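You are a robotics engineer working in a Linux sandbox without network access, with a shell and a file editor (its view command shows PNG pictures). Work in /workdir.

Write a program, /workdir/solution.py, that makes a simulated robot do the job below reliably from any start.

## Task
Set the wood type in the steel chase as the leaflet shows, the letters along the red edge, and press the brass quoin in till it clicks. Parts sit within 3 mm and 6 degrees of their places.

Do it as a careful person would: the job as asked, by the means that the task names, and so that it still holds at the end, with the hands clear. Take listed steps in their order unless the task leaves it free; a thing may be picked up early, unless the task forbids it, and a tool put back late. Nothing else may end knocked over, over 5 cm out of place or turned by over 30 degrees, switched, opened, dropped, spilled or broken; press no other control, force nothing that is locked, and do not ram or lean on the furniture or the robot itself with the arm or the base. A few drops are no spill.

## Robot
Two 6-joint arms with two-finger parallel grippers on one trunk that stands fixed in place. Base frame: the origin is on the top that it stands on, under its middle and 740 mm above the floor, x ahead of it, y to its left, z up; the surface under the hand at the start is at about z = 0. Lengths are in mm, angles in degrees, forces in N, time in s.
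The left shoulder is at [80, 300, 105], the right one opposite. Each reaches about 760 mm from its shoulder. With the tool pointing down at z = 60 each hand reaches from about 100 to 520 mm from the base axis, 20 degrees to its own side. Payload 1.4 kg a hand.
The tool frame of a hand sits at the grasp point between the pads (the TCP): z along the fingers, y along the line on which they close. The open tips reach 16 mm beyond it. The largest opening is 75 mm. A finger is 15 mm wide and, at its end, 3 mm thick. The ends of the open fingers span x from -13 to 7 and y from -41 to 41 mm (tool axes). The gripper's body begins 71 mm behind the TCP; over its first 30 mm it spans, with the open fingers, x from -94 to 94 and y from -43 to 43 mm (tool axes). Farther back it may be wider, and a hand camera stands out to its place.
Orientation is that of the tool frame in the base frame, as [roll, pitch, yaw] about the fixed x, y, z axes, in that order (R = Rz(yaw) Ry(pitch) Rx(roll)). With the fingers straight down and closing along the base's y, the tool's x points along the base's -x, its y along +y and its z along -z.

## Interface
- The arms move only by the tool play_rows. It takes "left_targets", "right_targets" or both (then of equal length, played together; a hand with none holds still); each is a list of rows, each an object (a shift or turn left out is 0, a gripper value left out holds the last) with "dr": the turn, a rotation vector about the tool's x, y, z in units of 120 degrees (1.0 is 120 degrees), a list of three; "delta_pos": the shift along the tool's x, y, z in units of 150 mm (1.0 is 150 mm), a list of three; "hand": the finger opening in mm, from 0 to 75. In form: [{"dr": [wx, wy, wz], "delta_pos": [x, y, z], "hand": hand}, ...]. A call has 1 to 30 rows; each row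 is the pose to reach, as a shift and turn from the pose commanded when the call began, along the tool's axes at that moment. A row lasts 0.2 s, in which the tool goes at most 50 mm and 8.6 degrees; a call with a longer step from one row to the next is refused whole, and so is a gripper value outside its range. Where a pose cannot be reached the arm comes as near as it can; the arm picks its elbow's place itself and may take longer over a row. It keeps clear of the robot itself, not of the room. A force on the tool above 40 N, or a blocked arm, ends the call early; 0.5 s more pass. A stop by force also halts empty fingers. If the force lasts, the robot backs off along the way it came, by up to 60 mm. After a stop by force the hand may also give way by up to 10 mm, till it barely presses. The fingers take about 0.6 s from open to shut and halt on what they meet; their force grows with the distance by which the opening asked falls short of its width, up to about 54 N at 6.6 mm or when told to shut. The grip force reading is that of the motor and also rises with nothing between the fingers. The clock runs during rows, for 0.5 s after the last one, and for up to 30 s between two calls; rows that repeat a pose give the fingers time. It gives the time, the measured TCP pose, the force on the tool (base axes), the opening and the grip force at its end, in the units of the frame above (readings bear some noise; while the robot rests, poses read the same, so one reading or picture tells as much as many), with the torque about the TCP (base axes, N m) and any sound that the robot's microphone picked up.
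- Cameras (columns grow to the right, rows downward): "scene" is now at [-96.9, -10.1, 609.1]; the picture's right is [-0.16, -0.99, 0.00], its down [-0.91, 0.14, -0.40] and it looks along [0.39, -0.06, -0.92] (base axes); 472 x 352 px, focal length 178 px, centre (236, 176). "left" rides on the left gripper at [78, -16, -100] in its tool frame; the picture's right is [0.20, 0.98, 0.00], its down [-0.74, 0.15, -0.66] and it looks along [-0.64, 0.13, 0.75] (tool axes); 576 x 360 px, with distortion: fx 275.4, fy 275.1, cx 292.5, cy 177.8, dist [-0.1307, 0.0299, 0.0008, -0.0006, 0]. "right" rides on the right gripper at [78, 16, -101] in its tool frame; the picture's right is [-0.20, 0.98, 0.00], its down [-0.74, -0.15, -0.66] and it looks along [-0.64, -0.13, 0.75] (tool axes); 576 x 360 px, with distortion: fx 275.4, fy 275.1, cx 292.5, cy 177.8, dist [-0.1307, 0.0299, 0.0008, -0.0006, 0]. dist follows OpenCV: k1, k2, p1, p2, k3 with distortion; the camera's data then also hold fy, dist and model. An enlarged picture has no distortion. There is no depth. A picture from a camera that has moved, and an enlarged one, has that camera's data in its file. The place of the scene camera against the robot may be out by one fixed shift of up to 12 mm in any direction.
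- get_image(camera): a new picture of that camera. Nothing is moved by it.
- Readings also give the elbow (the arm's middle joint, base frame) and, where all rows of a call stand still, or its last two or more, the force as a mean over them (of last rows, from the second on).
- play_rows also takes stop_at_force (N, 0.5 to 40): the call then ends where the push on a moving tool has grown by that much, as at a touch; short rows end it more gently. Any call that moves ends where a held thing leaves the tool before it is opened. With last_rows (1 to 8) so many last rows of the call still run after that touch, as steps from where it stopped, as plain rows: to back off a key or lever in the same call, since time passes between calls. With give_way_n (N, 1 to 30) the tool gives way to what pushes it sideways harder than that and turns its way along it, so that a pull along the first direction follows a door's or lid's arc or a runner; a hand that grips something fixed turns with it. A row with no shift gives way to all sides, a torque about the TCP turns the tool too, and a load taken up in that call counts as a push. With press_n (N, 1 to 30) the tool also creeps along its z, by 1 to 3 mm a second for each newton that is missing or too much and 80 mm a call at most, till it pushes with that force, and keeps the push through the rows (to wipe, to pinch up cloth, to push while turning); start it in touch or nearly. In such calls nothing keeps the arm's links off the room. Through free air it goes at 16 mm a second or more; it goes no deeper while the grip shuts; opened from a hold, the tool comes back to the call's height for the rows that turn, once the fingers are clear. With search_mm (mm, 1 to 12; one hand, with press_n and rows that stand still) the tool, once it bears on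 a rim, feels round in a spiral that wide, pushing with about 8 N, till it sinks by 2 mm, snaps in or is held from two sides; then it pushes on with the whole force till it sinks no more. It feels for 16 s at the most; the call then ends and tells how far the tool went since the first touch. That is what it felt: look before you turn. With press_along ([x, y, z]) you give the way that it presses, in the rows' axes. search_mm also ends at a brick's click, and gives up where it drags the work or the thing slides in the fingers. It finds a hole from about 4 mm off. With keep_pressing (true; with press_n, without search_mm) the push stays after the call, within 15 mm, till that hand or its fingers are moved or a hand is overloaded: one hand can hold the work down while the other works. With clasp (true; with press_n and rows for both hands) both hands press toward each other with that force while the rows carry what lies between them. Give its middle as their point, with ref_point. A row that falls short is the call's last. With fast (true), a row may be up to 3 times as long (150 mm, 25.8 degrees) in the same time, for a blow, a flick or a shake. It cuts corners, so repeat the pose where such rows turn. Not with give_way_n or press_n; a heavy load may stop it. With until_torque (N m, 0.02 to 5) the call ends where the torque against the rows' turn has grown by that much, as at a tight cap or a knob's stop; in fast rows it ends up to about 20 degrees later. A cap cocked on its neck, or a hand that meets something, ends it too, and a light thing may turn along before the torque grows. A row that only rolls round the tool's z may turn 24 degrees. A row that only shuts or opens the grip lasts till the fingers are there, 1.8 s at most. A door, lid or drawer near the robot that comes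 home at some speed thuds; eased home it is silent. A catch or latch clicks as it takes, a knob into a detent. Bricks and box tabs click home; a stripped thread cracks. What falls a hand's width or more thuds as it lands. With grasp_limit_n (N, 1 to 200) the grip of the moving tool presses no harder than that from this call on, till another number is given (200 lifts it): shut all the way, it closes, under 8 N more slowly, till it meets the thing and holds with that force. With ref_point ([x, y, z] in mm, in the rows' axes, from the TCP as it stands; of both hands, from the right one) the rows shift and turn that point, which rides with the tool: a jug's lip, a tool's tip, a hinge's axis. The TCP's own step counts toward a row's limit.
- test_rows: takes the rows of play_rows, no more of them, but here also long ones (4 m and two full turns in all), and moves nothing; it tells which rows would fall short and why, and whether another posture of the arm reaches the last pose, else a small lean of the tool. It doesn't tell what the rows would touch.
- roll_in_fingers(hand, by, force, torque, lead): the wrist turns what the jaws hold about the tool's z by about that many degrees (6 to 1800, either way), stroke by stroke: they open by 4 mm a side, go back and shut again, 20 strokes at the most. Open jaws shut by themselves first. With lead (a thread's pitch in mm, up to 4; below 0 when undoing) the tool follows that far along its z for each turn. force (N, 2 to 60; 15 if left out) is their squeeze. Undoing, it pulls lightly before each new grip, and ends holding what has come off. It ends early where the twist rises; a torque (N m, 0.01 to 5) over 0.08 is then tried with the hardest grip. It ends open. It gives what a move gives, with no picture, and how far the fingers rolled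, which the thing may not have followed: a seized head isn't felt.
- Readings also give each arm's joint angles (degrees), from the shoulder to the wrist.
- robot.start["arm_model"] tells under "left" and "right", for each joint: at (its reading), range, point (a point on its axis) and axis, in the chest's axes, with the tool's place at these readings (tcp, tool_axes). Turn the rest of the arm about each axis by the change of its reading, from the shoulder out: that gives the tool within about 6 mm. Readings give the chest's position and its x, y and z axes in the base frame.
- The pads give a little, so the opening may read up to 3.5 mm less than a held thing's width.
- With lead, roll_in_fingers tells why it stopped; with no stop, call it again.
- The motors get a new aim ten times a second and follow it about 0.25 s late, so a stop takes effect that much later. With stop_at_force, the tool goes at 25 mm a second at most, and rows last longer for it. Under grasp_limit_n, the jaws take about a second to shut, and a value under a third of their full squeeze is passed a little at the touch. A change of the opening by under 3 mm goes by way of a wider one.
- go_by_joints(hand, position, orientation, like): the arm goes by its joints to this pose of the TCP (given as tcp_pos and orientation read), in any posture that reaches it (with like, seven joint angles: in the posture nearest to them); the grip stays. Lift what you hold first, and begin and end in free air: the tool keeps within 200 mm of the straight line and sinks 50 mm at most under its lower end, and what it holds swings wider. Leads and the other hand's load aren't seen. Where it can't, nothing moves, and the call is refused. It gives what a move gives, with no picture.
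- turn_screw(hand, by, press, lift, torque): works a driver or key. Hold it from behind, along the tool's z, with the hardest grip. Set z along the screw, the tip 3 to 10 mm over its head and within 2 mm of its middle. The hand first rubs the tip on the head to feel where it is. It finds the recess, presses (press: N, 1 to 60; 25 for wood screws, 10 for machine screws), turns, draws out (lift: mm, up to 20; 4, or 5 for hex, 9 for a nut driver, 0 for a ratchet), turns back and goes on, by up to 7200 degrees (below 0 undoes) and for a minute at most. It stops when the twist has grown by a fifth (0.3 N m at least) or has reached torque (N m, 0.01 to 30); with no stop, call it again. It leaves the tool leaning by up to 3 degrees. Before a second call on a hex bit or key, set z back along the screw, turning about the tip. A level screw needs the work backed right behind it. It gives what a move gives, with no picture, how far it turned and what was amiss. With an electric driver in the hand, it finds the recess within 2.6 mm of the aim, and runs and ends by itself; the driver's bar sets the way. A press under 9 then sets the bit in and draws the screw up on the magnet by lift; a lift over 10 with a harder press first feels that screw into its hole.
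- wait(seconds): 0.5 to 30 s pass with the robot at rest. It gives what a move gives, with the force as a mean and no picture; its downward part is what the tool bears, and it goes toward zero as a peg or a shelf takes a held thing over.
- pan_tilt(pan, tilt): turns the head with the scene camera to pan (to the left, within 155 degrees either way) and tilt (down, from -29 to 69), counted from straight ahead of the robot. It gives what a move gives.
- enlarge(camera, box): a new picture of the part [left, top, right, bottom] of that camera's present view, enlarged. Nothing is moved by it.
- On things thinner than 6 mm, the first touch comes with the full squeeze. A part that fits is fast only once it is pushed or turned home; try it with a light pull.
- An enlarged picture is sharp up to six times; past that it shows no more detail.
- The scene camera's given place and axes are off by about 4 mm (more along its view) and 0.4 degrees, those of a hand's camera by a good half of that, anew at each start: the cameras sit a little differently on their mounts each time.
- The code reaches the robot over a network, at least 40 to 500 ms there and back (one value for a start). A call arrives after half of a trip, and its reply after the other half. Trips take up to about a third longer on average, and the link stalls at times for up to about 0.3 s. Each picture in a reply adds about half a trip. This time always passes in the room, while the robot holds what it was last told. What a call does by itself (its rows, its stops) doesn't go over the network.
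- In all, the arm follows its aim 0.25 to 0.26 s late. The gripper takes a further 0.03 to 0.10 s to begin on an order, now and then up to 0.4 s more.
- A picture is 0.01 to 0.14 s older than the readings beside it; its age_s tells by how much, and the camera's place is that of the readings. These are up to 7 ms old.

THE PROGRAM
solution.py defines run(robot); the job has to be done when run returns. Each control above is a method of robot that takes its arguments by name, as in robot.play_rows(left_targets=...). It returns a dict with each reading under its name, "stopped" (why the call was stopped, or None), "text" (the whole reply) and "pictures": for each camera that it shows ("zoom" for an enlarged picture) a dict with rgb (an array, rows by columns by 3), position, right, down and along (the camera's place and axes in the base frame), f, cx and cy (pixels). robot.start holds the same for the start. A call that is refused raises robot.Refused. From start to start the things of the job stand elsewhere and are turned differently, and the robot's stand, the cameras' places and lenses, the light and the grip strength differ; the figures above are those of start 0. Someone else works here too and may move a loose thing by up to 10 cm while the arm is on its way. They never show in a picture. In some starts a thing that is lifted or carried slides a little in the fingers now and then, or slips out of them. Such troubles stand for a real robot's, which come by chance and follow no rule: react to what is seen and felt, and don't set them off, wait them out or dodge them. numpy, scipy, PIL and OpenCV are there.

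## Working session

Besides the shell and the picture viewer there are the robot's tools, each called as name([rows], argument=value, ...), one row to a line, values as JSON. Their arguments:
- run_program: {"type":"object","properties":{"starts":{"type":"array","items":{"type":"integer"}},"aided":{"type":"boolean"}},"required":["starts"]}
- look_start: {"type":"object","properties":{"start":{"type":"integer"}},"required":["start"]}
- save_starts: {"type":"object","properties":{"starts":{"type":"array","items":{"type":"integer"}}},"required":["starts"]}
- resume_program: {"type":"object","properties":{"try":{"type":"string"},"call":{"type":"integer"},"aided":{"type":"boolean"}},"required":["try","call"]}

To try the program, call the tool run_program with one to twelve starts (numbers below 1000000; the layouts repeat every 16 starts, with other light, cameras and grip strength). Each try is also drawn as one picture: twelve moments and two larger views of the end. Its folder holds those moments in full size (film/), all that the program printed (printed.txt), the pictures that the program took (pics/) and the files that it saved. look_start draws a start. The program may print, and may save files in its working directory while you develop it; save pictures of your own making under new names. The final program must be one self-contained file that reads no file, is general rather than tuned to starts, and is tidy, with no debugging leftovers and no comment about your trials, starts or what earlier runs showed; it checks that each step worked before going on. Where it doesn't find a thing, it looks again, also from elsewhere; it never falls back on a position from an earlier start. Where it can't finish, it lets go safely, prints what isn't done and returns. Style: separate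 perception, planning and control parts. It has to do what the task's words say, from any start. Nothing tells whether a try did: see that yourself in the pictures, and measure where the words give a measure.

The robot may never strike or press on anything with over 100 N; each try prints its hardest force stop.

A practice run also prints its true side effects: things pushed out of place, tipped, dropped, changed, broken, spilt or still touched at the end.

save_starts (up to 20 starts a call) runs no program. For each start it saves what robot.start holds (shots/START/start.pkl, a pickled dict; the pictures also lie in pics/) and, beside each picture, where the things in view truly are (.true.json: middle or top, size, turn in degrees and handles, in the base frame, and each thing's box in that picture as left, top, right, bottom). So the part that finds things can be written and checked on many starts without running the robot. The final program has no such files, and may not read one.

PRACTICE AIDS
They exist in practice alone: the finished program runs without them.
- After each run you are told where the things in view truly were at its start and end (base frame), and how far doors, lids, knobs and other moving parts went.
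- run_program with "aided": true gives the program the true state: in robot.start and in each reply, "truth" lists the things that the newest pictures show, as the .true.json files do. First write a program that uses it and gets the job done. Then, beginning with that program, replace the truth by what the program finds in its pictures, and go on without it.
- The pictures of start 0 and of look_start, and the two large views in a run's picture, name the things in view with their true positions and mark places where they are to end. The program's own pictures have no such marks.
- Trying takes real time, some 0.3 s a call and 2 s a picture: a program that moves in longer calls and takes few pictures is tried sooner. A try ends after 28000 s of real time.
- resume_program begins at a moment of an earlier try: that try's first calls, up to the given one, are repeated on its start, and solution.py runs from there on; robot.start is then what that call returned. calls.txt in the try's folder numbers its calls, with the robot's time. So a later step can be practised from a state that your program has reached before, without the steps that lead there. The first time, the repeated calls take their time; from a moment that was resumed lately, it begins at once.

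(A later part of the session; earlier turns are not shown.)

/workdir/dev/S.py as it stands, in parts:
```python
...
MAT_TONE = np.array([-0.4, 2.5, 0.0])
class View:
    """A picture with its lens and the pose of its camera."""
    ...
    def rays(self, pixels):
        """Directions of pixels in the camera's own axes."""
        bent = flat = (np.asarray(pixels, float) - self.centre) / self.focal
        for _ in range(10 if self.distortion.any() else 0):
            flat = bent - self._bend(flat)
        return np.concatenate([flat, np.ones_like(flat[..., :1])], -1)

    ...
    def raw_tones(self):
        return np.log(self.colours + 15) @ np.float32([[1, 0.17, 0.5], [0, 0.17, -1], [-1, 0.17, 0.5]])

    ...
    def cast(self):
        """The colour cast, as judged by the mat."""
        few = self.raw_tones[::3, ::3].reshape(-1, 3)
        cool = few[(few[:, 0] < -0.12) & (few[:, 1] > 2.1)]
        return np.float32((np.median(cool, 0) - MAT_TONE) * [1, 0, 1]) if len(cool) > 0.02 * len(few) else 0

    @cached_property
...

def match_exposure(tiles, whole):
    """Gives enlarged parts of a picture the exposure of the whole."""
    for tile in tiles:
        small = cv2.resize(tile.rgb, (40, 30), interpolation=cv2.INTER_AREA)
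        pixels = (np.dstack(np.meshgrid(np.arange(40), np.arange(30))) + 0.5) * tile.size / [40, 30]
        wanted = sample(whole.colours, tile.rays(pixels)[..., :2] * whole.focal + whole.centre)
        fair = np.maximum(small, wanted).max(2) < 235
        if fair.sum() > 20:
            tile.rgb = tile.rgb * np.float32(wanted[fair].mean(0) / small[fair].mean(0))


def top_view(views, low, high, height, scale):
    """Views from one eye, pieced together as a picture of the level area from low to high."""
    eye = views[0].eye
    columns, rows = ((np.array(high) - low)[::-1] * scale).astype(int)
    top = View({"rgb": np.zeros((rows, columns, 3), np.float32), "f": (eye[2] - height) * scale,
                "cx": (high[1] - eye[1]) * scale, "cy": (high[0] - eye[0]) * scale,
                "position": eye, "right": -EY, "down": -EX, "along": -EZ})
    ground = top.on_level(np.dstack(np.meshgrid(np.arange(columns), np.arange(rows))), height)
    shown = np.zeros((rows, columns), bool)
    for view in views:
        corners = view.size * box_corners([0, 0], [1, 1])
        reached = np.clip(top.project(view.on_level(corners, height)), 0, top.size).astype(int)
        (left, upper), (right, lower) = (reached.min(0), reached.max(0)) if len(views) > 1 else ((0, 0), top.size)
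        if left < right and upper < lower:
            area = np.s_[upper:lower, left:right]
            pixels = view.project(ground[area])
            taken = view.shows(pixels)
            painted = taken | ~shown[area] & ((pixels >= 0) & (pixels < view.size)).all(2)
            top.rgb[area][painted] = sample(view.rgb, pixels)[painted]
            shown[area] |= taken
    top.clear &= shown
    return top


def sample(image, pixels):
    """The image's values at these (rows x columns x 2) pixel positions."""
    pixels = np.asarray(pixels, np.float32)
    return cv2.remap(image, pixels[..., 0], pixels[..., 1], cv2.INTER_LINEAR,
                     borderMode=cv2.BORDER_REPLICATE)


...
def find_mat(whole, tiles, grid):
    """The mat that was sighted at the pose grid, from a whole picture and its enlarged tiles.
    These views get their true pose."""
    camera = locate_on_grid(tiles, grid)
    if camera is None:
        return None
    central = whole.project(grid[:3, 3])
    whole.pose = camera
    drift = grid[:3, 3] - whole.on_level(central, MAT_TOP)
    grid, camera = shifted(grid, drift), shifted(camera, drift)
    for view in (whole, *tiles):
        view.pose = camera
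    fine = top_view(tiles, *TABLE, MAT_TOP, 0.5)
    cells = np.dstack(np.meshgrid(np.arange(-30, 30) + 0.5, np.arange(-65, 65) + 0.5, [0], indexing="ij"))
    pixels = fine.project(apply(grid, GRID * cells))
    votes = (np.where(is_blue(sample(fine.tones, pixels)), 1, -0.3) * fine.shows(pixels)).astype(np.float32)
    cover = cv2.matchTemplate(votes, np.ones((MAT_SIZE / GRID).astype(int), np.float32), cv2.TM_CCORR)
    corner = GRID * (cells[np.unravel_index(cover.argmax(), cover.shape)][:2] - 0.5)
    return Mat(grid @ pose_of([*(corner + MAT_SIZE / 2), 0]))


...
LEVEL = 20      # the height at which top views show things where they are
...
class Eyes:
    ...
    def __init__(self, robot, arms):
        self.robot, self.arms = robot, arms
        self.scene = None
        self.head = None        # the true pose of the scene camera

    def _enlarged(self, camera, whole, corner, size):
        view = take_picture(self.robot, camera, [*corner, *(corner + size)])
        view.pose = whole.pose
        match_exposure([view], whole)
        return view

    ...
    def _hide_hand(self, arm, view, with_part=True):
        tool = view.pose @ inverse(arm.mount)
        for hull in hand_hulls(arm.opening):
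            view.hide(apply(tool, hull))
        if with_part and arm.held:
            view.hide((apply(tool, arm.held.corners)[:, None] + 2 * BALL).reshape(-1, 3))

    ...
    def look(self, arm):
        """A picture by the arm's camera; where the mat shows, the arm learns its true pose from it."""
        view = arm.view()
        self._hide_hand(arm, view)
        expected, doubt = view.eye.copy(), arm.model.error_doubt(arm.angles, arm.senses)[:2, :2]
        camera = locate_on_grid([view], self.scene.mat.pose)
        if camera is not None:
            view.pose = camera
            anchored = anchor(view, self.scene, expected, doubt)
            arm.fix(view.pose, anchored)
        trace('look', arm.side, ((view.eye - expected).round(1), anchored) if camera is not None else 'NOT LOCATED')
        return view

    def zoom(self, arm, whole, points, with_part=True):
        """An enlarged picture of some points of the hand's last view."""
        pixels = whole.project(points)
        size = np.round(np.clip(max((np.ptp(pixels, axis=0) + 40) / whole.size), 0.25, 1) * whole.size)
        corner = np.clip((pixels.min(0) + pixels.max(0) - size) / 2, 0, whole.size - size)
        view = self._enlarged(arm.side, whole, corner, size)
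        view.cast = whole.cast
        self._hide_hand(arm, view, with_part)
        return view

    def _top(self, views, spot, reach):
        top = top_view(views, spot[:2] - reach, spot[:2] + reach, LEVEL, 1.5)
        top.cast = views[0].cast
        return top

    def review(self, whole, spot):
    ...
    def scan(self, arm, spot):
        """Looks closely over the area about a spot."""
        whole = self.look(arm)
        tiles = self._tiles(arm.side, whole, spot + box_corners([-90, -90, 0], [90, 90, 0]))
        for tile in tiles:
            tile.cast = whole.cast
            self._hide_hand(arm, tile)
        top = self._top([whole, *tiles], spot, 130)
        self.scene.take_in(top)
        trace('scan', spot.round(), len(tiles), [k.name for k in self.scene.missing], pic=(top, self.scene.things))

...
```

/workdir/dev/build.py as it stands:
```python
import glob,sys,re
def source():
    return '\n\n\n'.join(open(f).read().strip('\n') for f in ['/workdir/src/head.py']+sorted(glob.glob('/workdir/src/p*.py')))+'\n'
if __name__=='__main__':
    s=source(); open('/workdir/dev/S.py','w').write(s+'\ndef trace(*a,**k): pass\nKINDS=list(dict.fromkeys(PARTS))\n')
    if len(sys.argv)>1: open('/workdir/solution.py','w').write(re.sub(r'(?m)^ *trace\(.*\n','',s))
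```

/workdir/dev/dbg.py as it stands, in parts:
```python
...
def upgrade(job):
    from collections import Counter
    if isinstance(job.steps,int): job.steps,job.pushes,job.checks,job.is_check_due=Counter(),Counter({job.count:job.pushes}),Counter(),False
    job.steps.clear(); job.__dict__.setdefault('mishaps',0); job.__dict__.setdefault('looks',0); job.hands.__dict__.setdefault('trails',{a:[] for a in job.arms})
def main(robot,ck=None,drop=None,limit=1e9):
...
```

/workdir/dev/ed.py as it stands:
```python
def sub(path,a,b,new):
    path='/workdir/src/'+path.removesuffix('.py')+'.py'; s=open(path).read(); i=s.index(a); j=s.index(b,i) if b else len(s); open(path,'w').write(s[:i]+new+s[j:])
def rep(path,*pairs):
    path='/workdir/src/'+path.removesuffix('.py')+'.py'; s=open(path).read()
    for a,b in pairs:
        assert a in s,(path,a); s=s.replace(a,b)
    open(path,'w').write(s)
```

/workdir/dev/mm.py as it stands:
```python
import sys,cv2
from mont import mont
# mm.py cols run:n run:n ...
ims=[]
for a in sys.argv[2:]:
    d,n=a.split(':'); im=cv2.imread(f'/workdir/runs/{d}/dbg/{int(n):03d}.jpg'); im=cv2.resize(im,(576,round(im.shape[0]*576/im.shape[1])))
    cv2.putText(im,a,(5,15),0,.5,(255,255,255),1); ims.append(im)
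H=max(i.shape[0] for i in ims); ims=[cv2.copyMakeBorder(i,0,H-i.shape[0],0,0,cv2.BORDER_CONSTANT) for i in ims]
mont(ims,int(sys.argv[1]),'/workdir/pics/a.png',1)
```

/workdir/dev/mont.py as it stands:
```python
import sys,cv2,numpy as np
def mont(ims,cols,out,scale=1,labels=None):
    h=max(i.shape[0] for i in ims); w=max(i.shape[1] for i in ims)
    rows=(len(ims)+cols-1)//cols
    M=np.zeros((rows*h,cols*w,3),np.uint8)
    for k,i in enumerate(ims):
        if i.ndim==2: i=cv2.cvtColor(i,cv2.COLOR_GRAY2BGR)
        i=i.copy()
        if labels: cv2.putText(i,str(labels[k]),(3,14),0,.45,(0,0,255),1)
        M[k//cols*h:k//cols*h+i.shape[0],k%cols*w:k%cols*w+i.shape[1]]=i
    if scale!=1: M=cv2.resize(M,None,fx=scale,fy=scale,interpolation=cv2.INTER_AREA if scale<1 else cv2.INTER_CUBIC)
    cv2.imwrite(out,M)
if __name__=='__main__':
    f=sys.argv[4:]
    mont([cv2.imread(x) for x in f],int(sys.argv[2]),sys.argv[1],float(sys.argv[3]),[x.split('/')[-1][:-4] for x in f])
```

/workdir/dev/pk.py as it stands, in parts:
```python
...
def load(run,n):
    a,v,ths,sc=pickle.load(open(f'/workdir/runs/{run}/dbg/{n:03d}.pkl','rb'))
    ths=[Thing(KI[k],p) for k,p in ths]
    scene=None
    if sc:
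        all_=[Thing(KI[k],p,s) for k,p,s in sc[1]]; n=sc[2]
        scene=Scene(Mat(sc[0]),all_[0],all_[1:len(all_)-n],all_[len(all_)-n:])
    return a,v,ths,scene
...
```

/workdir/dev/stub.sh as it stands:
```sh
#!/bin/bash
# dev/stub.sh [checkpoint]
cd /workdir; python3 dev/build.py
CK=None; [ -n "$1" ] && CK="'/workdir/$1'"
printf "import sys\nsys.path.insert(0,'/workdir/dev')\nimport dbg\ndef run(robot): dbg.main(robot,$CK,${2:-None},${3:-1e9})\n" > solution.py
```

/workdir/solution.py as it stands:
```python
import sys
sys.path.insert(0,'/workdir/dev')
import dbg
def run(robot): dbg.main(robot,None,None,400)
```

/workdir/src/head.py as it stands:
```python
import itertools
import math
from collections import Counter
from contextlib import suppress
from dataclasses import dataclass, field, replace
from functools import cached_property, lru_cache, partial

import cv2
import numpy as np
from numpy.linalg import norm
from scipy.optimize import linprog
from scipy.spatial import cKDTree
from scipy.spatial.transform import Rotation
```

```bash
cd /workdir; python3 - <<'E'
import sys; sys.path.insert(0,'dev')
from ed import *
rep('p2_view',('''        """The colour cast, as judged by the mat."""
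        few = self.raw_tones[::3, ::3].reshape(-1, 3)
        cool = few[(few[:, 0] < -0.12) & (few[:, 1] > 2.1)]
        return np.float32((np.median(cool, 0) - MAT_TONE) * [1, 0, 1]) if len(cool) > 0.02 * len(few) else 0
''','''        """The colour cast, as judged by the mat: the coolest of the things that aren't dark."""
        few = self.raw_tones[::3, ::3].reshape(-1, 3)
        lit = few[few[:, 1] > np.median(few[:, 1]) - 0.3]
        coolest = lit[lit[:, 0] < np.percentile(lit[:, 0], 2) + 0.13]
        return np.float32((np.median(coolest, 0) - MAT_TONE) * [1, 0, 1])
'''),
('''def match_exposure(tiles, whole):
    """Gives enlarged parts of a picture the exposure of the whole."""
    for tile in tiles:
        small = cv2.resize(tile.rgb, (40, 30), interpolation=cv2.INTER_AREA)
        pixels = (np.dstack(np.meshgrid(np.arange(40), np.arange(30))) + 0.5) * tile.size / [40, 30]
        wanted = sample(whole.colours, tile.rays(pixels)[..., :2] * whole.focal + whole.centre)
        fair = np.maximum(small, wanted).max(2) < 235
        if fair.sum() > 20:
            tile.rgb = tile.rgb * np.float32(wanted[fair].mean(0) / small[fair].mean(0))
''','''def match_exposure(tile, whole):
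    """Gives an enlarged part of a picture the exposure and the colour cast of the whole."""
    small = cv2.resize(tile.rgb, (40, 30), interpolation=cv2.INTER_AREA)
    pixels = (np.dstack(np.meshgrid(np.arange(40), np.arange(30))) + 0.5) * tile.size / [40, 30]
    wanted = sample(whole.colours, tile.rays(pixels)[..., :2] * whole.focal + whole.centre)
    fair = np.maximum(small, wanted).max(2) < 235
    if fair.sum() > 20:
        tile.rgb = tile.rgb * np.float32(wanted[fair].mean(0) / small[fair].mean(0))
    tile.cast = whole.cast
'''),
('''    top.clear &= shown
''','''    top.clear &= shown
    top.cast = views[0].cast
'''))
rep('p8_eyes',('match_exposure([view], whole)','match_exposure(view, whole)'),
('''        view.cast = whole.cast
''',''),('''            tile.cast = whole.cast
''',''),
('''    def _top(self, views, spot, reach):
        top = top_view(views, spot[:2] - reach, spot[:2] + reach, LEVEL, 1.5)
        top.cast = views[0].cast
        return top
''','''    def _top(self, views, spot, reach):
        return top_view(views, spot[:2] - reach, spot[:2] + reach, LEVEL, 1.5)
'''),
('''        self.head = None        # the true pose of the scene camera
''','''        self.head = None        # the true pose of the scene camera
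        self.casts = {}         # of each hand's camera, from its first picture of the mat
'''),
('''        view = arm.view()
        self._hide_hand(arm, view)
''','''        view = arm.view()
        view.cast = self.casts.get(arm, view.cast)
        self._hide_hand(arm, view)
'''),
('''            view.pose = camera
            anchored =''','''            view.pose, self.casts[arm] = camera, view.cast
            anchored ='''))
s=open('dev/dbg.py').read()
s=s.replace("job.steps.clear();","job.steps.clear(); job.eyes.__dict__.setdefault('casts',{});")
open('dev/dbg.py','w').write(s)
E
python3 dev/build.py; cat > dev/t44.py <<'E'
from pk import *
import glob,os,json
from PIL import Image
np.set_printoptions(suppress=True,precision=2,linewidth=200)
def view(f):
    j=json.load(open(f[:-4]+'.json')); j['rgb']=np.array(Image.open(f).convert('RGB')); return View(j)
def old(v):
    few=v.raw_tones[::3,::3].reshape(-1,3); return np.median(few[(few[:,0]<-0.12)&(few[:,1]>2.1)],0)
for d in sorted(glob.glob('/workdir/runs/0[23]*')):
    o=[]
    for cam in ('scene','left','right'):
        fs=sorted(glob.glob(d+f'/pics/*_{cam}.png'),key=lambda f:int(os.path.basename(f).split('_')[0]))
        fs=[f for f in fs if not os.path.basename(f).startswith('000')]
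        if fs:
            v=view(fs[0]); c=v.cast+MAT_TONE; o.append(f'{cam[0]} {c[0]:.2f} {c[0]-old(v)[0]:+.2f} L{old(v)[1]:.2f}')
    if o: print(os.path.basename(d),' | '.join(o))
E
cd dev; python3 t44.py 2>&1 | tail -60
```

```text
020_start32 s -0.33 -0.00 L2.52 | l -0.38 -0.00 L2.62 | r -0.36 -0.00 L2.57
020_start33 s -0.36 -0.00 L2.54 | l -0.36 -0.00 L2.55 | r -0.34 -0.00 L2.62
020_start34 s -0.33 -0.00 L2.57 | l -0.27 -0.00 L2.63 | r -0.32 -0.00 L2.65
020_start36 s -0.35 -0.00 L2.52 | l -0.42 -0.00 L2.51 | r -0.37 -0.00 L2.55
020_start37 s -0.29 -0.00 L2.47 | l -0.30 -0.00 L2.67 | r -0.33 -0.00 L2.71
020_start38 s -0.43 -0.01 L2.52 | l -0.48 -0.00 L2.62 | r -0.40 -0.00 L2.60
021_start39 s -0.35 -0.00 L2.51 | l -0.38 -0.00 L2.52 | r -0.37 -0.00 L2.61
021_start40 s -0.46 -0.00 L2.43 | l -0.34 -0.00 L2.55 | r -0.27 -0.00 L2.53
021_start41 s -0.46 -0.01 L2.49 | l -0.41 -0.00 L2.54 | r -0.39 -0.00 L2.59
021_start42 s -0.38 -0.00 L2.57 | l -0.37 -0.00 L2.61 | r -0.36 -0.00 L2.53
021_start43 s -0.33 -0.00 L2.52 | l -0.34 -0.00 L2.62 | r -0.35 -0.00 L2.53
021_start44 s -0.36 -0.00 L2.53 | l -0.31 -0.00 L2.58 | r -0.37 -0.00 L2.62
021_start45 s -0.37 -0.00 L2.55
021_start46 s -0.31 -0.00 L2.52 | l -0.33 -0.00 L2.51 | r -0.32 -0.00 L2.50
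021_start47 s -0.29 -0.00 L2.49
021_start49 s -0.33 -0.00 L2.52 | l -0.37 -0.00 L2.65 | r -0.35 -0.00 L2.64
021_start52 s -0.48 -0.01 L2.42 | l -0.48 -0.00 L2.45 | r -0.42 -0.00 L2.59
021_start54 s -0.39 -0.00 L2.53
023_start48 s -0.42 -0.01 L2.51 | l -0.43 -0.00 L2.64 | r -0.48 -0.00 L2.49
023_start55 s -0.32 -0.00 L2.51 | l -0.32 -0.00 L2.59 | r -0.33 -0.00 L2.61
023_start57 s -0.22 +0.00 L2.51 | l -0.23 -0.00 L2.55 | r -0.22 -0.00 L2.55
023_start61 s -0.37 -0.00 L2.50 | l -0.36 -0.00 L2.58 | r -0.32 -0.00 L2.69
023_start63 s -0.35 -0.00 L2.41 | l -0.37 -0.00 L2.53 | r -0.33 -0.00 L2.59
023_start70 s -0.37 -0.00 L2.54 | l -0.30 -0.00 L2.56 | r -0.35 -0.00 L2.54
025_start57 l -0.22 -0.00 L2.58 | r -0.22 -0.00 L2.58
026_start70 r -0.36 -0.00 L2.58
027_start63 l -0.37 -0.00 L2.57
028_start63 l -0.38 -0.00 L2.47
029_start63 l -0.38 -0.00 L2.43
030_start67 s -0.40 -0.00 L2.53 | l -0.37 -0.00 L2.59 | r -0.32 -0.00 L2.60
030_start69 s -0.39 -0.01 L2.53 | l -0.30 -0.00 L2.62 | r -0.32 -0.00 L2.60
031_start64 s -0.34 -0.00 L2.49 | l -0.35 -0.00 L2.58 | r -0.31 -0.00 L2.59
031_start71 s -0.33 -0.00 L2.55 | l -0.52 -0.00 L2.60 | r -0.37 -0.00 L2.61
031_start73 s -0.37 -0.00 L2.50 | l -0.38 -0.00 L2.57 | r -0.36 -0.00 L2.59
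031_start77 s -0.41 -0.00 L2.56 | l -0.34 -0.00 L2.54 | r -0.35 -0.00 L2.65
031_start86 s -0.38 -0.00 L2.40 | l -0.33 -0.00 L2.55 | r -0.34 -0.00 L2.56
032_start65 s -0.39 -0.00 L2.54 | l -0.41 -0.00 L2.59 | r -0.40 -0.00 L2.57
032_start66 s -0.57 -0.41 L2.56 | l -0.31 -0.00 L2.63 | r -0.30 -0.00 L2.62
032_start68 s -0.36 -0.00 L2.52 | l -0.39 -0.00 L2.53 | r -0.35 -0.00 L2.63
032_start72 s -0.43 -0.01 L2.42 | l -0.47 -0.00 L2.63 | r -0.44 -0.00 L2.56
033_start74 s -0.26 -0.00 L2.52 | l -0.31 -0.00 L2.62 | r -0.33 -0.00 L2.60
033_start75 s -0.44 -0.01 L2.54 | l -0.41 -0.00 L2.57 | r -0.49 -0.00 L2.53
033_start76 s -0.38 -0.00 L2.60 | l -0.38 -0.00 L2.68 | r -0.39 -0.00 L2.62
033_start78 s -0.41 -0.01 L2.40 | l -0.43 -0.00 L2.60 | r -0.38 -0.00 L2.55
034_start76 s -0.38 -0.00 L2.60 | l -0.38 -0.00 L2.62 | r -0.39 -0.00 L2.61
034_start79 s -0.34 -0.00 L2.49 | l -0.35 -0.00 L2.62 | r -0.30 -0.00 L2.57
034_start80 s -0.35 -0.00 L2.54 | l -0.34 -0.00 L2.59 | r -0.29 -0.00 L2.58
034_start81 s -0.32 -0.00 L2.54 | l -0.33 -0.00 L2.61 | r -0.26 -0.00 L2.61
037_start82 s -0.49 -0.01 L2.50 | l -0.36 -0.00 L2.64 | r -0.33 -0.00 L2.64
037_start83 s -0.38 -0.00 L2.50 | l -0.40 -0.00 L2.58 | r -0.32 -0.00 L2.58
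037_start84 s -0.30 -0.00 L2.51 | l -0.29 -0.00 L2.56 | r -0.24 -0.00 L2.58
037_start85 s -0.52 -0.08 L2.52 | l -0.45 -0.00 L2.53 | r -0.57 -0.01 L2.57
037_start87 s -0.36 -0.00 L2.56 | l -0.37 -0.00 L2.47 | r -0.39 -0.00 L2.58
037_start88 s -0.31 -0.00 L2.47 | l -0.28 -0.00 L2.57 | r -0.33 -0.00 L2.58
038_start82 s -0.49 -0.01 L2.50 | l -0.36 -0.00 L2.62 | r -0.33 -0.00 L2.64
038_start85 s -0.52 -0.08 L2.52 | l -0.45 -0.00 L2.55 | r -0.57 -0.01 L2.53
```

```bash
cd /workdir; dev/stub.sh "" None
```

```text
(no output)
```

run_program(starts=[85,82,66,89,90,91])

```text
start 85: the program ran to its end; ended at 835 s after 713 calls; force stops 0; side effects: none; picture: runs/039_start85/film.png
truly, at the start (base frame, mm): letter y block middle [112.0, -131.0, 12.0], turned -46.0 degrees; letter k block middle [237.0, 217.0, 18.0], turned 174.0 degrees; letter o block middle [166.0, -131.0, 18.0], turned 21.0 degrees; letter o block middle [444.0, 172.0, 18.0], turned -73.0 degrees; letter p block middle [151.0, 146.0, 15.0], turned -82.0 degrees; letter s block middle [367.0, -291.0, 18.0], turned 7.0 degrees; bat block middle [291.0, -149.0, 18.0], turned -143.0 degrees; word block middle [430.0, 98.0, 18.0], turned 133.0 degrees; pumpkin block middle [197.0, -351.0, 18.0], turned -144.0 degrees; spacing strip middle [324.0, 345.0, 15.0], turned -121.0 degrees; spacing strip middle [408.0, 20.0, 15.0], turned -29.0 degrees; spring quoin middle [280.0, 99.0, 16.0], turned -172.0 degrees; type project board middle [315.0, -5.0, 3.0], turned -90.0 degrees; steel chase middle [265.0, -5.0, 12.0], turned -90.0 degrees; type leaflet middle [582.0, 1.0, 133.0], turned -90.0 degrees
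truly, at the end (base frame, mm): letter y block middle [296.0, 44.0, 21.0], turned -90.0 degrees; letter k block middle [296.0, 22.0, 21.0], turned -90.0 degrees; letter o block middle [296.0, -19.0, 21.0], turned -90.0 degrees; letter o block middle [296.0, 1.0, 21.0], turned -90.0 degrees; letter p block middle [296.0, -39.0, 21.0], turned -90.0 degrees; letter s block middle [296.0, -57.0, 21.0], turned -90.0 degrees; bat block middle [259.0, 38.0, 21.0], turned -90.0 degrees; word block middle [259.0, -7.0, 21.0], turned -90.0 degrees; pumpkin block middle [259.0, -49.0, 21.0], turned -90.0 degrees; spacing strip middle [240.0, -4.0, 18.0], turned 90.0 degrees; spacing strip middle [278.0, -5.0, 18.0], turned -90.0 degrees; spring quoin middle [228.0, -5.0, 19.0], turned 90.0 degrees; steel chase middle [265.0, -5.0, 12.0], turned -90.0 degrees; type project board middle [315.0, -5.0, 3.0], turned -90.0 degrees
Going on after this: the O slipped out of the right hand.
Going on after this: the pumpkin slipped out of the right hand.
The forme is set, and the quoin has clicked.
calls 713 cpu 69 MB 528

start 82: the program ran to its end; ended at 800 s after 650 calls; force stops 0; side effects: none; picture: runs/039_start82/film.png
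truly, at the start (base frame, mm): letter y block middle [266.0, -288.0, 18.0], turned 27.0 degrees; letter k block middle [262.0, 213.0, 18.0], turned -52.0 degrees; letter o block middle [158.0, -101.0, 16.0], turned -49.0 degrees; letter o block middle [182.0, 231.0, 18.0], turned -104.0 degrees; letter p block middle [365.0, 112.0, 18.0], turned -170.0 degrees; letter s block middle [107.0, -129.0, 12.0], turned -63.0 degrees; bat block middle [112.0, 33.0, 12.0], turned 25.0 degrees; word block middle [451.0, -17.0, 18.0], turned 82.0 degrees; pumpkin block middle [444.0, -93.0, 18.0], turned 172.0 degrees; spacing strip middle [383.0, 208.0, 15.0], turned 136.0 degrees; spacing strip middle [136.0, -207.0, 13.0], turned 27.0 degrees; spring quoin middle [301.0, 353.0, 16.0], turned -174.0 degrees; type project board middle [315.0, -5.0, 3.0], turned -90.0 degrees; steel chase middle [265.0, -5.0, 12.0], turned -90.0 degrees; type leaflet middle [590.0, -5.0, 133.0], turned -90.0 degrees
truly, at the end (base frame, mm): letter y block middle [296.0, 44.0, 21.0], turned -90.0 degrees; letter k block middle [296.0, 22.0, 21.0], turned -90.0 degrees; letter o block middle [296.0, 1.0, 21.0], turned -90.0 degrees; letter o block middle [296.0, -19.0, 21.0], turned -90.0 degrees; letter p block middle [296.0, -38.0, 21.0], turned -90.0 degrees; letter s block middle [296.0, -57.0, 21.0], turned -90.0 degrees; bat block middle [259.0, 38.0, 21.0], turned -90.0 degrees; word block middle [259.0, -7.0, 21.0], turned -90.0 degrees; pumpkin block middle [259.0, -49.0, 21.0], turned -90.0 degrees; spacing strip middle [240.0, -5.0, 18.0], turned 90.0 degrees; spacing strip middle [278.0, -4.0, 18.0], turned -90.0 degrees; spring quoin middle [228.0, -5.0, 19.0], turned 90.0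 degrees; steel chase middle [265.0, -5.0, 12.0], turned -90.0 degrees; type project board middle [315.0, -5.0, 3.0], turned -90.0 degrees
Going on after this: the S has shifted in the fingers.
Going on after this: a pose is out of the right arm's reach.
Going on after this: a pose is out of the right arm's reach.
Going on after this: the pumpkin slipped out of the right hand.
Going on after this: the right arm was stopped: stopped in row 1 (right hand): the held thing left the tool; the commanded pose is now the measured one.
The forme is set, and the quoin has clicked.
calls 650 cpu 52 MB 529

start 66: the program ran to its end; ended at 1339 s after 1049 calls; force stops 0; side effects: none; picture: runs/039_start66/film.png
truly, at the start (base frame, mm): letter y block middle [266.0, -288.0, 18.0], turned 27.0 degrees; letter k block middle [262.0, 213.0, 18.0], turned -52.0 degrees; letter o block middle [158.0, -101.0, 16.0], turned -49.0 degrees; letter o block middle [182.0, 231.0, 18.0], turned -104.0 degrees; letter p block middle [365.0, 112.0, 18.0], turned -170.0 degrees; letter s block middle [107.0, -129.0, 12.0], turned -63.0 degrees; bat block middle [112.0, 33.0, 12.0], turned 25.0 degrees; word block middle [451.0, -17.0, 18.0], turned 82.0 degrees; pumpkin block middle [444.0, -93.0, 18.0], turned 172.0 degrees; spacing strip middle [383.0, 208.0, 15.0], turned 136.0 degrees; spacing strip middle [136.0, -207.0, 13.0], turned 27.0 degrees; spring quoin middle [301.0, 353.0, 16.0], turned -174.0 degrees; type project board middle [315.0, -5.0, 3.0], turned -90.0 degrees; steel chase middle [265.0, -5.0, 12.0], turned -90.0 degrees; type leaflet middle [590.0, -5.0, 133.0], turned -90.0 degrees
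truly, at the end (base frame, mm): letter y block middle [297.0, 45.0, 21.0], turned -90.0 degrees; letter k block middle [296.0, 23.0, 21.0], turned -90.0 degrees; letter o block middle [297.0, 2.0, 21.0], turned -90.0 degrees; letter o block middle [297.0, -18.0, 21.0], turned -90.0 degrees; letter p block middle [297.0, -38.0, 21.0], turned -90.0 degrees; letter s block middle [297.0, -55.0, 21.0], turned -90.0 degrees; bat block middle [112.0, 33.0, 12.0], turned 25.0 degrees; word block middle [451.0, -17.0, 18.0], turned 82.0 degrees; pumpkin block middle [444.0, -93.0, 18.0], turned 172.0 degrees; spacing strip middle [365.0, 235.0, 15.0], turned 90.0 degrees; spacing strip middle [273.0, -3.0, 13.0], turned -90.0 degrees; spring quoin middle [301.0, 353.0, 16.0], turned -174.0 degrees; steel chase middle [266.0, -4.0, 12.0], turned -90.0 degrees; type project board middle [315.0, -5.0, 3.0], turned -90.0 degrees
Going on after this: the Y has shifted in the fingers.
Going on after this: the S has shifted in the fingers.
Going on after this: the strip doesn't go into its place.
Going on after this: the strip doesn't go into its place.
Going on after this: the strip doesn't go into its place.
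The S and its row couldn't be made sure of.
Going on after this: the strip doesn't go into its place.
The S and its row couldn't be made sure of.
Going on after this: the strip doesn't go into its place.
The S and its row couldn't be made sure of.
Going on after this: the strip doesn't go into its place.
The S and its row couldn't be made sure of.
Going on after this: the strip doesn't go into its place.
The S and its row couldn't be made sure of.
Going on after this: the strip doesn't go into its place.
The S and its row couldn't be made sure of.
Not done. Not set: strip, bat, word, pumpkin, strip, quoin
calls 1049 cpu 74 MB 530

start 89: the program ran to its end; ended at 1163 s after 809 calls; force stops 0; side effects: none; picture: runs/039_start89/film.png
truly, at the start (base frame, mm): letter k block middle [386.0, 108.0, 18.0], turned 18.0 degrees; letter o block middle [228.0, -309.0, 18.0], turned -12.0 degrees; letter o block middle [232.0, 210.0, 18.0], turned 151.0 degrees; letter p block middle [321.0, 319.0, 18.0], turned -96.0 degrees; letter s block middle [143.0, -231.0, 9.0], turned -142.0 degrees; bat block middle [393.0, -335.0, 18.0], turned -171.0 degrees; word block middle [217.0, 355.0, 16.0], turned 34.0 degrees; pumpkin block middle [416.0, -163.0, 18.0], turned 106.0 degrees; spacing strip middle [314.0, 208.0, 15.0], turned -36.0 degrees; spacing strip middle [269.0, -216.0, 15.0], turned -154.0 degrees; spring quoin middle [134.0, 203.0, 14.0], turned -3.0 degrees; type project board middle [315.0, -55.0, 3.0], turned -90.0 degrees; steel chase middle [265.0, -55.0, 12.0], turned -90.0 degrees; type leaflet middle [590.0, -54.0, 133.0], turned -92.0 degrees
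truly, at the end (base frame, mm): letter y block middle [296.0, -6.0, 21.0], turned -90.0 degrees; letter k block middle [296.0, -28.0, 21.0], turned -90.0 degrees; letter o block middle [296.0, -69.0, 21.0], turned 90.0 degrees; letter o block middle [296.0, -49.0, 21.0], turned 90.0 degrees; letter p block middle [296.0, -89.0, 21.0], turned -90.0 degrees; letter s block middle [296.0, -107.0, 21.0], turned -90.0 degrees; bat block middle [259.0, -12.0, 21.0], turned -90.0 degrees; word block middle [259.0, -58.0, 21.0], turned -90.0 degrees; pumpkin block middle [259.0, -100.0, 21.0], turned -90.0 degrees; spacing strip middle [239.0, -54.0, 18.0], turned -90.0 degrees; spacing strip middle [278.0, -54.0, 18.0], turned -90.0 degrees; spring quoin middle [228.0, -55.0, 19.0], turned 90.0 degrees; steel chase middle [265.0, -55.0, 12.0], turned -90.0 degrees; type project board middle [315.0, -55.0, 3.0], turned -90.0 degrees
Going on after this: the hand didn't get to the S.
Going on after this: the right arm was stopped: out of reach.
The forme is set, and the quoin has clicked.
calls 809 cpu 107 MB 530

start 90: the program ran to its end; ended at 987 s after 831 calls; force stops 0; side effects: none; picture: runs/039_start90/film.png
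truly, at the start (base frame, mm): letter y block middle [239.0, -510.0, 18.0], turned 130.0 degrees; letter k block middle [95.0, -14.0, 12.0], turned 25.0 degrees; letter o block middle [328.0, -541.0, 18.0], turned 13.0 degrees; letter o block middle [172.0, 95.0, 18.0], turned -121.0 degrees; letter p block middle [276.0, 72.0, 18.0], turned -106.0 degrees; letter s block middle [446.0, -419.0, 18.0], turned -170.0 degrees; bat block middle [241.0, -578.0, 18.0], turned -38.0 degrees; word block middle [430.0, -128.0, 18.0], turned -104.0 degrees; spacing strip middle [428.0, 73.0, 15.0], turned 134.0 degrees; spacing strip middle [405.0, -226.0, 15.0], turned 179.0 degrees; spring quoin middle [296.0, 150.0, 16.0], turned 167.0 degrees; type project board middle [315.0, -205.0, 3.0], turned -90.0 degrees; steel chase middle [265.0, -205.0, 12.0], turned -90.0 degrees; type leaflet middle [590.0, -216.0, 133.0], turned -92.0 degrees
truly, at the end (base frame, mm): letter y block middle [296.0, -156.0, 21.0], turned -90.0 degrees; letter k block middle [296.0, -178.0, 21.0], turned -90.0 degrees; letter o block middle [296.0, -219.0, 21.0], turned 90.0 degrees; letter o block middle [296.0, -199.0, 21.0], turned -90.0 degrees; letter p block middle [296.0, -238.0, 21.0], turned -90.0 degrees; letter s block middle [296.0, -256.0, 21.0], turned -90.0 degrees; bat block middle [259.0, -162.0, 21.0], turned -90.0 degrees; word block middle [259.0, -207.0, 21.0], turned -90.0 degrees; pumpkin block middle [259.0, -249.0, 21.0], turned -90.0 degrees; spacing strip middle [240.0, -205.0, 18.0], turned -90.0 degrees; spacing strip middle [278.0, -205.0, 18.0], turned -90.0 degrees; spring quoin middle [228.0, -205.0, 19.0], turned -90.0 degrees; steel chase middle [265.0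, -205.0, 12.0], turned -90.0 degrees; type project board middle [315.0, -205.0, 3.0], turned -90.0 degrees; type leaflet middle [590.0, -216.0, 133.0], turned -92.0 degrees
Going on after this: the bat slipped out of the right hand.
Going on after this: the bat slipped out of the right hand.
The forme is set, and the quoin has clicked.
calls 831 cpu 74 MB 568

start 91: the program ran to its end; ended at 775 s after 657 calls; force stops 0; side effects: none; picture: runs/039_start91/film.png
truly, at the start (base frame, mm): letter y block middle [436.0, -162.0, 18.0], turned -166.0 degrees; letter k block middle [178.0, 23.0, 18.0], turned -37.0 degrees; letter o block middle [450.0, -58.0, 18.0], turned 107.0 degrees; letter o block middle [169.0, -167.0, 18.0], turned 145.0 degrees; letter p block middle [386.0, 128.0, 18.0], turned 155.0 degrees; bat block middle [95.0, -157.0, 12.0], turned 150.0 degrees; word block middle [324.0, 62.0, 18.0], turned 102.0 degrees; pumpkin block middle [312.0, -461.0, 18.0], turned 173.0 degrees; spacing strip middle [336.0, 237.0, 15.0], turned 76.0 degrees; spacing strip middle [357.0, -259.0, 15.0], turned -5.0 degrees; spring quoin middle [169.0, 243.0, 16.0], turned -142.0 degrees; type project board middle [315.0, -105.0, 3.0], turned -90.0 degrees; steel chase middle [265.0, -105.0, 12.0], turned -90.0 degrees; type leaflet middle [592.0, -116.0, 133.0], turned -90.0 degrees
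truly, at the end (base frame, mm): letter y block middle [296.0, -56.0, 21.0], turned -90.0 degrees; letter k block middle [296.0, -78.0, 21.0], turned -90.0 degrees; letter o block middle [296.0, -119.0, 21.0], turned 90.0 degrees; letter o block middle [296.0, -99.0, 21.0], turned -90.0 degrees; letter p block middle [296.0, -138.0, 21.0], turned -90.0 degrees; letter s block middle [296.0, -157.0, 21.0], turned -90.0 degrees; bat block middle [259.0, -62.0, 21.0], turned -90.0 degrees; word block middle [259.0, -107.0, 21.0], turned -90.0 degrees; pumpkin block middle [259.0, -149.0, 21.0], turned -90.0 degrees; spacing strip middle [240.0, -105.0, 18.0], turned -90.0 degrees; spacing strip middle [278.0, -105.0, 18.0], turned 90.0 degrees; spring quoin middle [229.0, -105.0, 20.0], turned -90.0 degrees; steel chase middle [266.0, -105.0, 12.0], turned -90.0 degrees; type project board middle [315.0, -105.0, 3.0], turned -90.0 degrees; type leaflet middle [592.0, -116.0, 133.0], turned -90.0 degrees
The forme is set, and the quoin has clicked.
calls 657 cpu 56 MB 528
```

```bash
cd /workdir; n=$(grep -n "step 6 strip" runs/039_start66/trace.txt | head -1 | cut -d: -f1); sed -n "$n,$((n+75))p" runs/039_start66/trace.txt | grep -v settle | cut -c1-140; echo; grep -n -B7 -A3 "out of the right arm" runs/039_start82/trace.txt | cut -c1-150 | head -40
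```

```text
[326] step 6 strip None 0 
[326] == move strip [ 140. -208.   13.] right [ 328. -206.   15.] 8.6 lean 25 0 
[329] look right (array([ 2.7, -1.8, -1.6]), True) 
[330] inspect strip 0.0 [-0.4  1.3 -0.   0.2  0.1 -0.1] #51
[330] rival strip 0.69 [-0.3 -9.7 -0.1  0.5  0.2 -0. ] #52
[330] step 6 strip None 0 
[330] == move strip [ 140. -218.   13.] right [ 328. -206.   15.] 8.9 lean 25 0 
[333] look right (array([-0.1, -0.5,  0.5]), True) 
[334] inspect strip 0.63 [-0.1 -0.   0.   0.  -0.   0.1] #53
[334] rival strip 0.64 [-0.1  0.1  0.  -0.  -0.  -0.1] #54
[339] gripped 7.1 8.0 57.0 
[343] look right (array([ 1.1,  6.1, -1.9]), np.True_) 
[344] fit_held 0.74 [1.  0.1 0. ] across -0.8 swing -0.0 
[344] held strip 0.74 7.1 #55
[353] step 6 strip None 0 
[353] == move strip [ 329. -208.   15.] right set 1.8 lean 0 0.0 
[357] look right (array([-0. ,  1.1, -0. ]), True) 
[358] inspect strip 0.0 [-3.1 -1.4  0.   0.  -0.   0.1] #56
[358] rival strip 0.81 [ 3.8  2.7 -0.  -0.   0.   0.1] #57
[370] gripped 7.1 8 56.7 
[374] look right (array([-0.6,  3.3,  0.2]), True) 
[374] chase 0.68 [ 0.04 -0.51  0.    0.    0.    0.09] #58
[375] fit_held 0.63 [0.4 0.1 0. ] across -0.3 swing 0.0 
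[375] held strip 0.63 7.1 #59
[380] down [  1.  -10.3  -0.9  -0.1  -1.1  -0.1] [0.3 1.  6.3] 
[384] look right (array([ 1.1, -0.1, -0.2]), True) 
[384] chase 0.66 [ 0.02 -0.08  0.    0.    0.    0.03] #60
[385] check strip 0.32 [  0.  -14.5  -0.   -0.    0.    1.1] #61
[385] seed [267. -30.  20.] 0.55 pumpkin 0.3 [291. -32.  47.] 90 
[385] seed [266. -53.  20.] 0.5 bat 0.27 [269. -74.  36.] 90 
[385] seed [267.  -8.  20.] 0.48 word 0.32 [292. -21.  42.] 0 
[385] seed [269.  14.  20.] 0.3 bat 0.35 [285.  -1.  42.] 0 
[385] step 6 strip None 0 
[385] == move strip [386. 207.  15.] left set 2.0 lean 0 0.0 
[390] sync True 
[391] look left (array([-0.1, -0.1, -0.3]), True) 
[392] inspect strip 0.63 [ 0.4 -0.2  0.   0.  -0.  -0.1] #62
[392] rival strip 0.62 [ 0.4 -0.2  0.   0.  -0.  -0.1] #63
[396] gripped 6.9 8 57.3 
[400] look left (array([-0.3,  0.1,  0.1]), True) 
[400] chase 0.65 [-0.09  0.7   0.   -0.    0.   -0.3 ] #64
[401] fit_held 0.69 [ 0.1 -0.2  0. ] across -0.1 swing 0.0 
[401] held strip 0.69 6.9 #65
[412] look left (array([ 0.1, -0.2, -0.1]), True) 
[412] chase 0.65 [ 0.03  0.21 -0.   -0.    0.    0.21] #66
[413] fit_held 0.63 [-0.9 -0.1  0. ] across 0.7 swing 0.0 
[413] held strip 0.63 6.9 #67
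[423] deeper 6.4 [ 0.  -0.3  7.6] 
[424] deeper 5.7 [-0.7 -0.8 11.2] 
[425] down [  0.8 -10.6   5.6   0.3  -0.9  -0.1] [-0.6 -0.2 12.8] 
[430] look left (array([0.2, 0.2, 0. ]), True) 
[430] chase 0.68 [-0.01 -0.29 -0.   -0.    0.    0.04] #68
[431] fit_held 0.73 [-0.2 -0.1 -0. ] across 0.2 swing 0.0 
[431] held strip 0.73 6.9 #69
[439] deeper 7.1 [ 0.  -0.8  8. ] 
[440] deeper 6.9 [ 0.  -1.7 12.3] 
[441] down [ 4.2 -8.7  6.8  0.8 -1.7 -0.1] [ 0.1 -0.4 14.4] 
[443] TROUBLE the strip doesn't go into its place 
[448] sync True 
[449] look left (array([0.4, 0.4, 0.3]), True) 
[450] fit_held 0.83 [-0.5 -0.1  0. ] across 0.4 swing 0.0 

300-[417] step 8 word None 0 
301-[417] == move word [458.  -8.  16.] right [ 371. -157.   16.] 7.7 lean 10 0 
302-[422] look right (array([-1.2,  0.3,  0.9]), True) 
303-[423] inspect word 0.86 [-0.5  0.4  0.   0.1  0.6  0.1] #70
304-[428]    settle 3 [-0.8  0.8 -2.4 -0.3  0.2  0. ] 
305-[433]    settle 3 [-1.  -0.1 -0.3 -0.2  0.1 -0.1] 
306-[434] gripped 28.7 30.0 56.7 
307:[434] TROUBLE a pose is out of the right arm's reach 
308:[435] TROUBLE a pose is out of the right arm's reach 
309-[438] sync True 
310-[439] look right (array([-0.4,  0.3,  0.3]), True) 
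311-[440] fit_held 0.87 [ 0.   0.2 -0.9] across 0.5 swing 0.4 
```

```bash
cd /workdir; python3 dev/mm.py 2 039_start66:59 039_start66:60 039_start66:61 039_start66:64; grep -n -E "check strip|in row|level/amiss|down|== move" runs/039_start66/trace.txt | sed -n '28,50p' | cut -c1-150; grep -h "check strip" runs/03[1-9]*/trace.txt | awk '{printf "%s %s %s %s | ", $4,$5,$6,$7} END {print ""}' | cut -c1-2500
```

```text
227:[326]    in row O 0.83 [ 0.2 -2.4 -0.   0.   0.  -0.6] 
229:[326]    in row P 0.83 [-0.1 -0.3 -0.   0.   0.  -2.4] 
231:[326]    in row S 0.82 [ 0.7 -0.1 -0.  -0.  -0.   0.2] 
233:[326] == move strip [ 140. -208.   13.] right [ 328. -206.   15.] 8.6 lean 25 0 
238:[330] == move strip [ 140. -218.   13.] right [ 328. -206.   15.] 8.9 lean 25 0 
250:[353] == move strip [ 329. -208.   15.] right set 1.8 lean 0 0.0 
263:[380] down [  1.  -10.3  -0.9  -0.1  -1.1  -0.1] [0.3 1.  6.3] 
266:[385] check strip 0.32 [  0.  -14.5  -0.   -0.    0.    1.1] #61
272:[385] == move strip [386. 207.  15.] left set 2.0 lean 0 0.0 
294:[425] down [  0.8 -10.6   5.6   0.3  -0.9  -0.1] [-0.6 -0.2 12.8] 
303:[441] down [ 4.2 -8.7  6.8  0.8 -1.7 -0.1] [ 0.1 -0.4 14.4] 
314:[461]    in row Y 0.85 [ 0.3 -0.1  0.   0.   0.  -0.2] 
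316:[461]    in row K 0.82 [ 0.4 -0.7 -0.   0.  -0.   0.3] 
318:[461]    in row O 0.83 [ 0.4 -0.4 -0.   0.  -0.   0.3] 
320:[461]    in row O 0.81 [ 0.6 -0.5  0.   0.   0.  -0.1] 
322:[461]    in row P 0.82 [ 0.  -0.4 -0.   0.   0.  -1.8] 
324:[461]    in row S 0.83 [ 0.5 -0.5 -0.  -0.   0.   0.9] 
326:[461] == move strip [369. 174.  15.] left set 2.0 lean 0 0.0 
353:[519] down [ 2.4 -7.3  6.8  1.  -1.5 -0. ] [-0.1 -1.1 14.5] 
364:[541]    in row Y 0.85 [ 0.4 -0.2  0.   0.   0.  -0.4] 
366:[541]    in row K 0.82 [ 0.5 -0.7 -0.   0.  -0.  -0. ] 
368:[541]    in row O 0.83 [ 0.5 -0.5 -0.   0.  -0.   0.6] 
370:[541]    in row O 0.82 [ 0.7 -0.6 -0.  -0.   0.  -0.7] 
0.68 [-0. -8.8 -0. | 0.66 [ 0. -0.1 | 0.69 [ 0. -7.9 | 0.65 [-0. 0.1 -0. | 0.57 [ 0. -10.8 | 0.65 [-0. -0.1 -0. | 0.79 [-0. -6.9 -0. | 0.71 [-0. 0.2 -0. | 0.7 [ -0. -11.3 | 0.51 [ 0. -2. | 0.53 [-0. -0.8 -0. | 0.69 [ 0. -10.4 | 0.68 [0. 0.3 0. | 0.7 [ 0. -12. | 0.7 [ 0. -0.4 | 0.69 [ -0. -10.4 | 0.62 [ 0. -0.6 | 0.76 [ -0. -10.8 | 0.8 [ 0. -0.3 | 0.73 [-0. -7.9 -0. | 0.78 [ 0. -0.1 | 0.66 [ -0. -12.5 | 0.66 [-0. -1.5 -0. | 0.63 [ -0. -11. | 0.54 [ 0. -1.6 | 0.73 [ 0. -9. | 0.66 [-0. -0.1 0. | 0.66 [-0. -6.8 0. | 0.62 [ 0. 0.1 | 0.59 [ 0. -10. | 0.65 [ 0. 0.1 | 0.59 [-0. -9. 0. | 0.68 [0. 0. 0. | 0.67 [ -0. -13.2 | 0.67 [ 0. -0.2 | 0.63 [-0. -9.8 -0. | 0.71 [-0. 0. -0. | 0.66 [ 0. -9.5 | 0.65 [ 0. 0.1 | 0.66 [ 0. -7.3 | 0.62 [ 0. 0.2 | 0.66 [ -0. -10.6 | 0.64 [ 0. -0.1 | 0.66 [ 0. -9.7 | 0.63 [ 0. 0.1 | 0.22 [-0. 2.4 0. | 0.12 [-0. 2.2 0. | 0.71 [ -0. -13.6 | 0.74 [ 0. -0.2 | 0.71 [-0. -9.6 -0. | 0.71 [-0. -0.1 -0. | 0.68 [ -0. -10.6 | 0.7 [-0. -0.1 -0. | 0.71 [ 0. -7.5 | 0.7 [ 0. 0.2 | 0.81 [ -0. -10.7 | 0.75 [-0. -0.2 0. | 0.78 [ -0. -10.4 | 0.75 [-0. -0.1 0. | 0.75 [ -0. -11. | 0.72 [ 0. -0.2 | 0.32 [ 0. -14.5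 | 0.76 [ -0. -12.3 | 0.74 [-0. -0.2 -0. | 0.62 [ 0. -8.8 | 0.56 [ 0. 1.7 | 0.68 [-0. -9.6 -0. | 0.7 [-0. -0.2 -0. | 0.64 [ 0. -8.1 | 0.62 [ 0. 0.2 | 0.77 [-0. -9.9 -0. | 0.74 [-0. -0.2 -0. | 0.73 [-0. -9.5 0. | 0.55 [ 0. -0.3 | 0.77 [ -0. -12.1 | 0.68 [ 0. -0.1 | 0.76 [-0. -9.4 -0. | 0.77 [-0. 0. 0. | 0.69 [-0. -8.8 -0. | 0.68 [ 0. -0. | 0.68 [-0. -6.5 -0. | 0.6 [ 0. 0. | 
```

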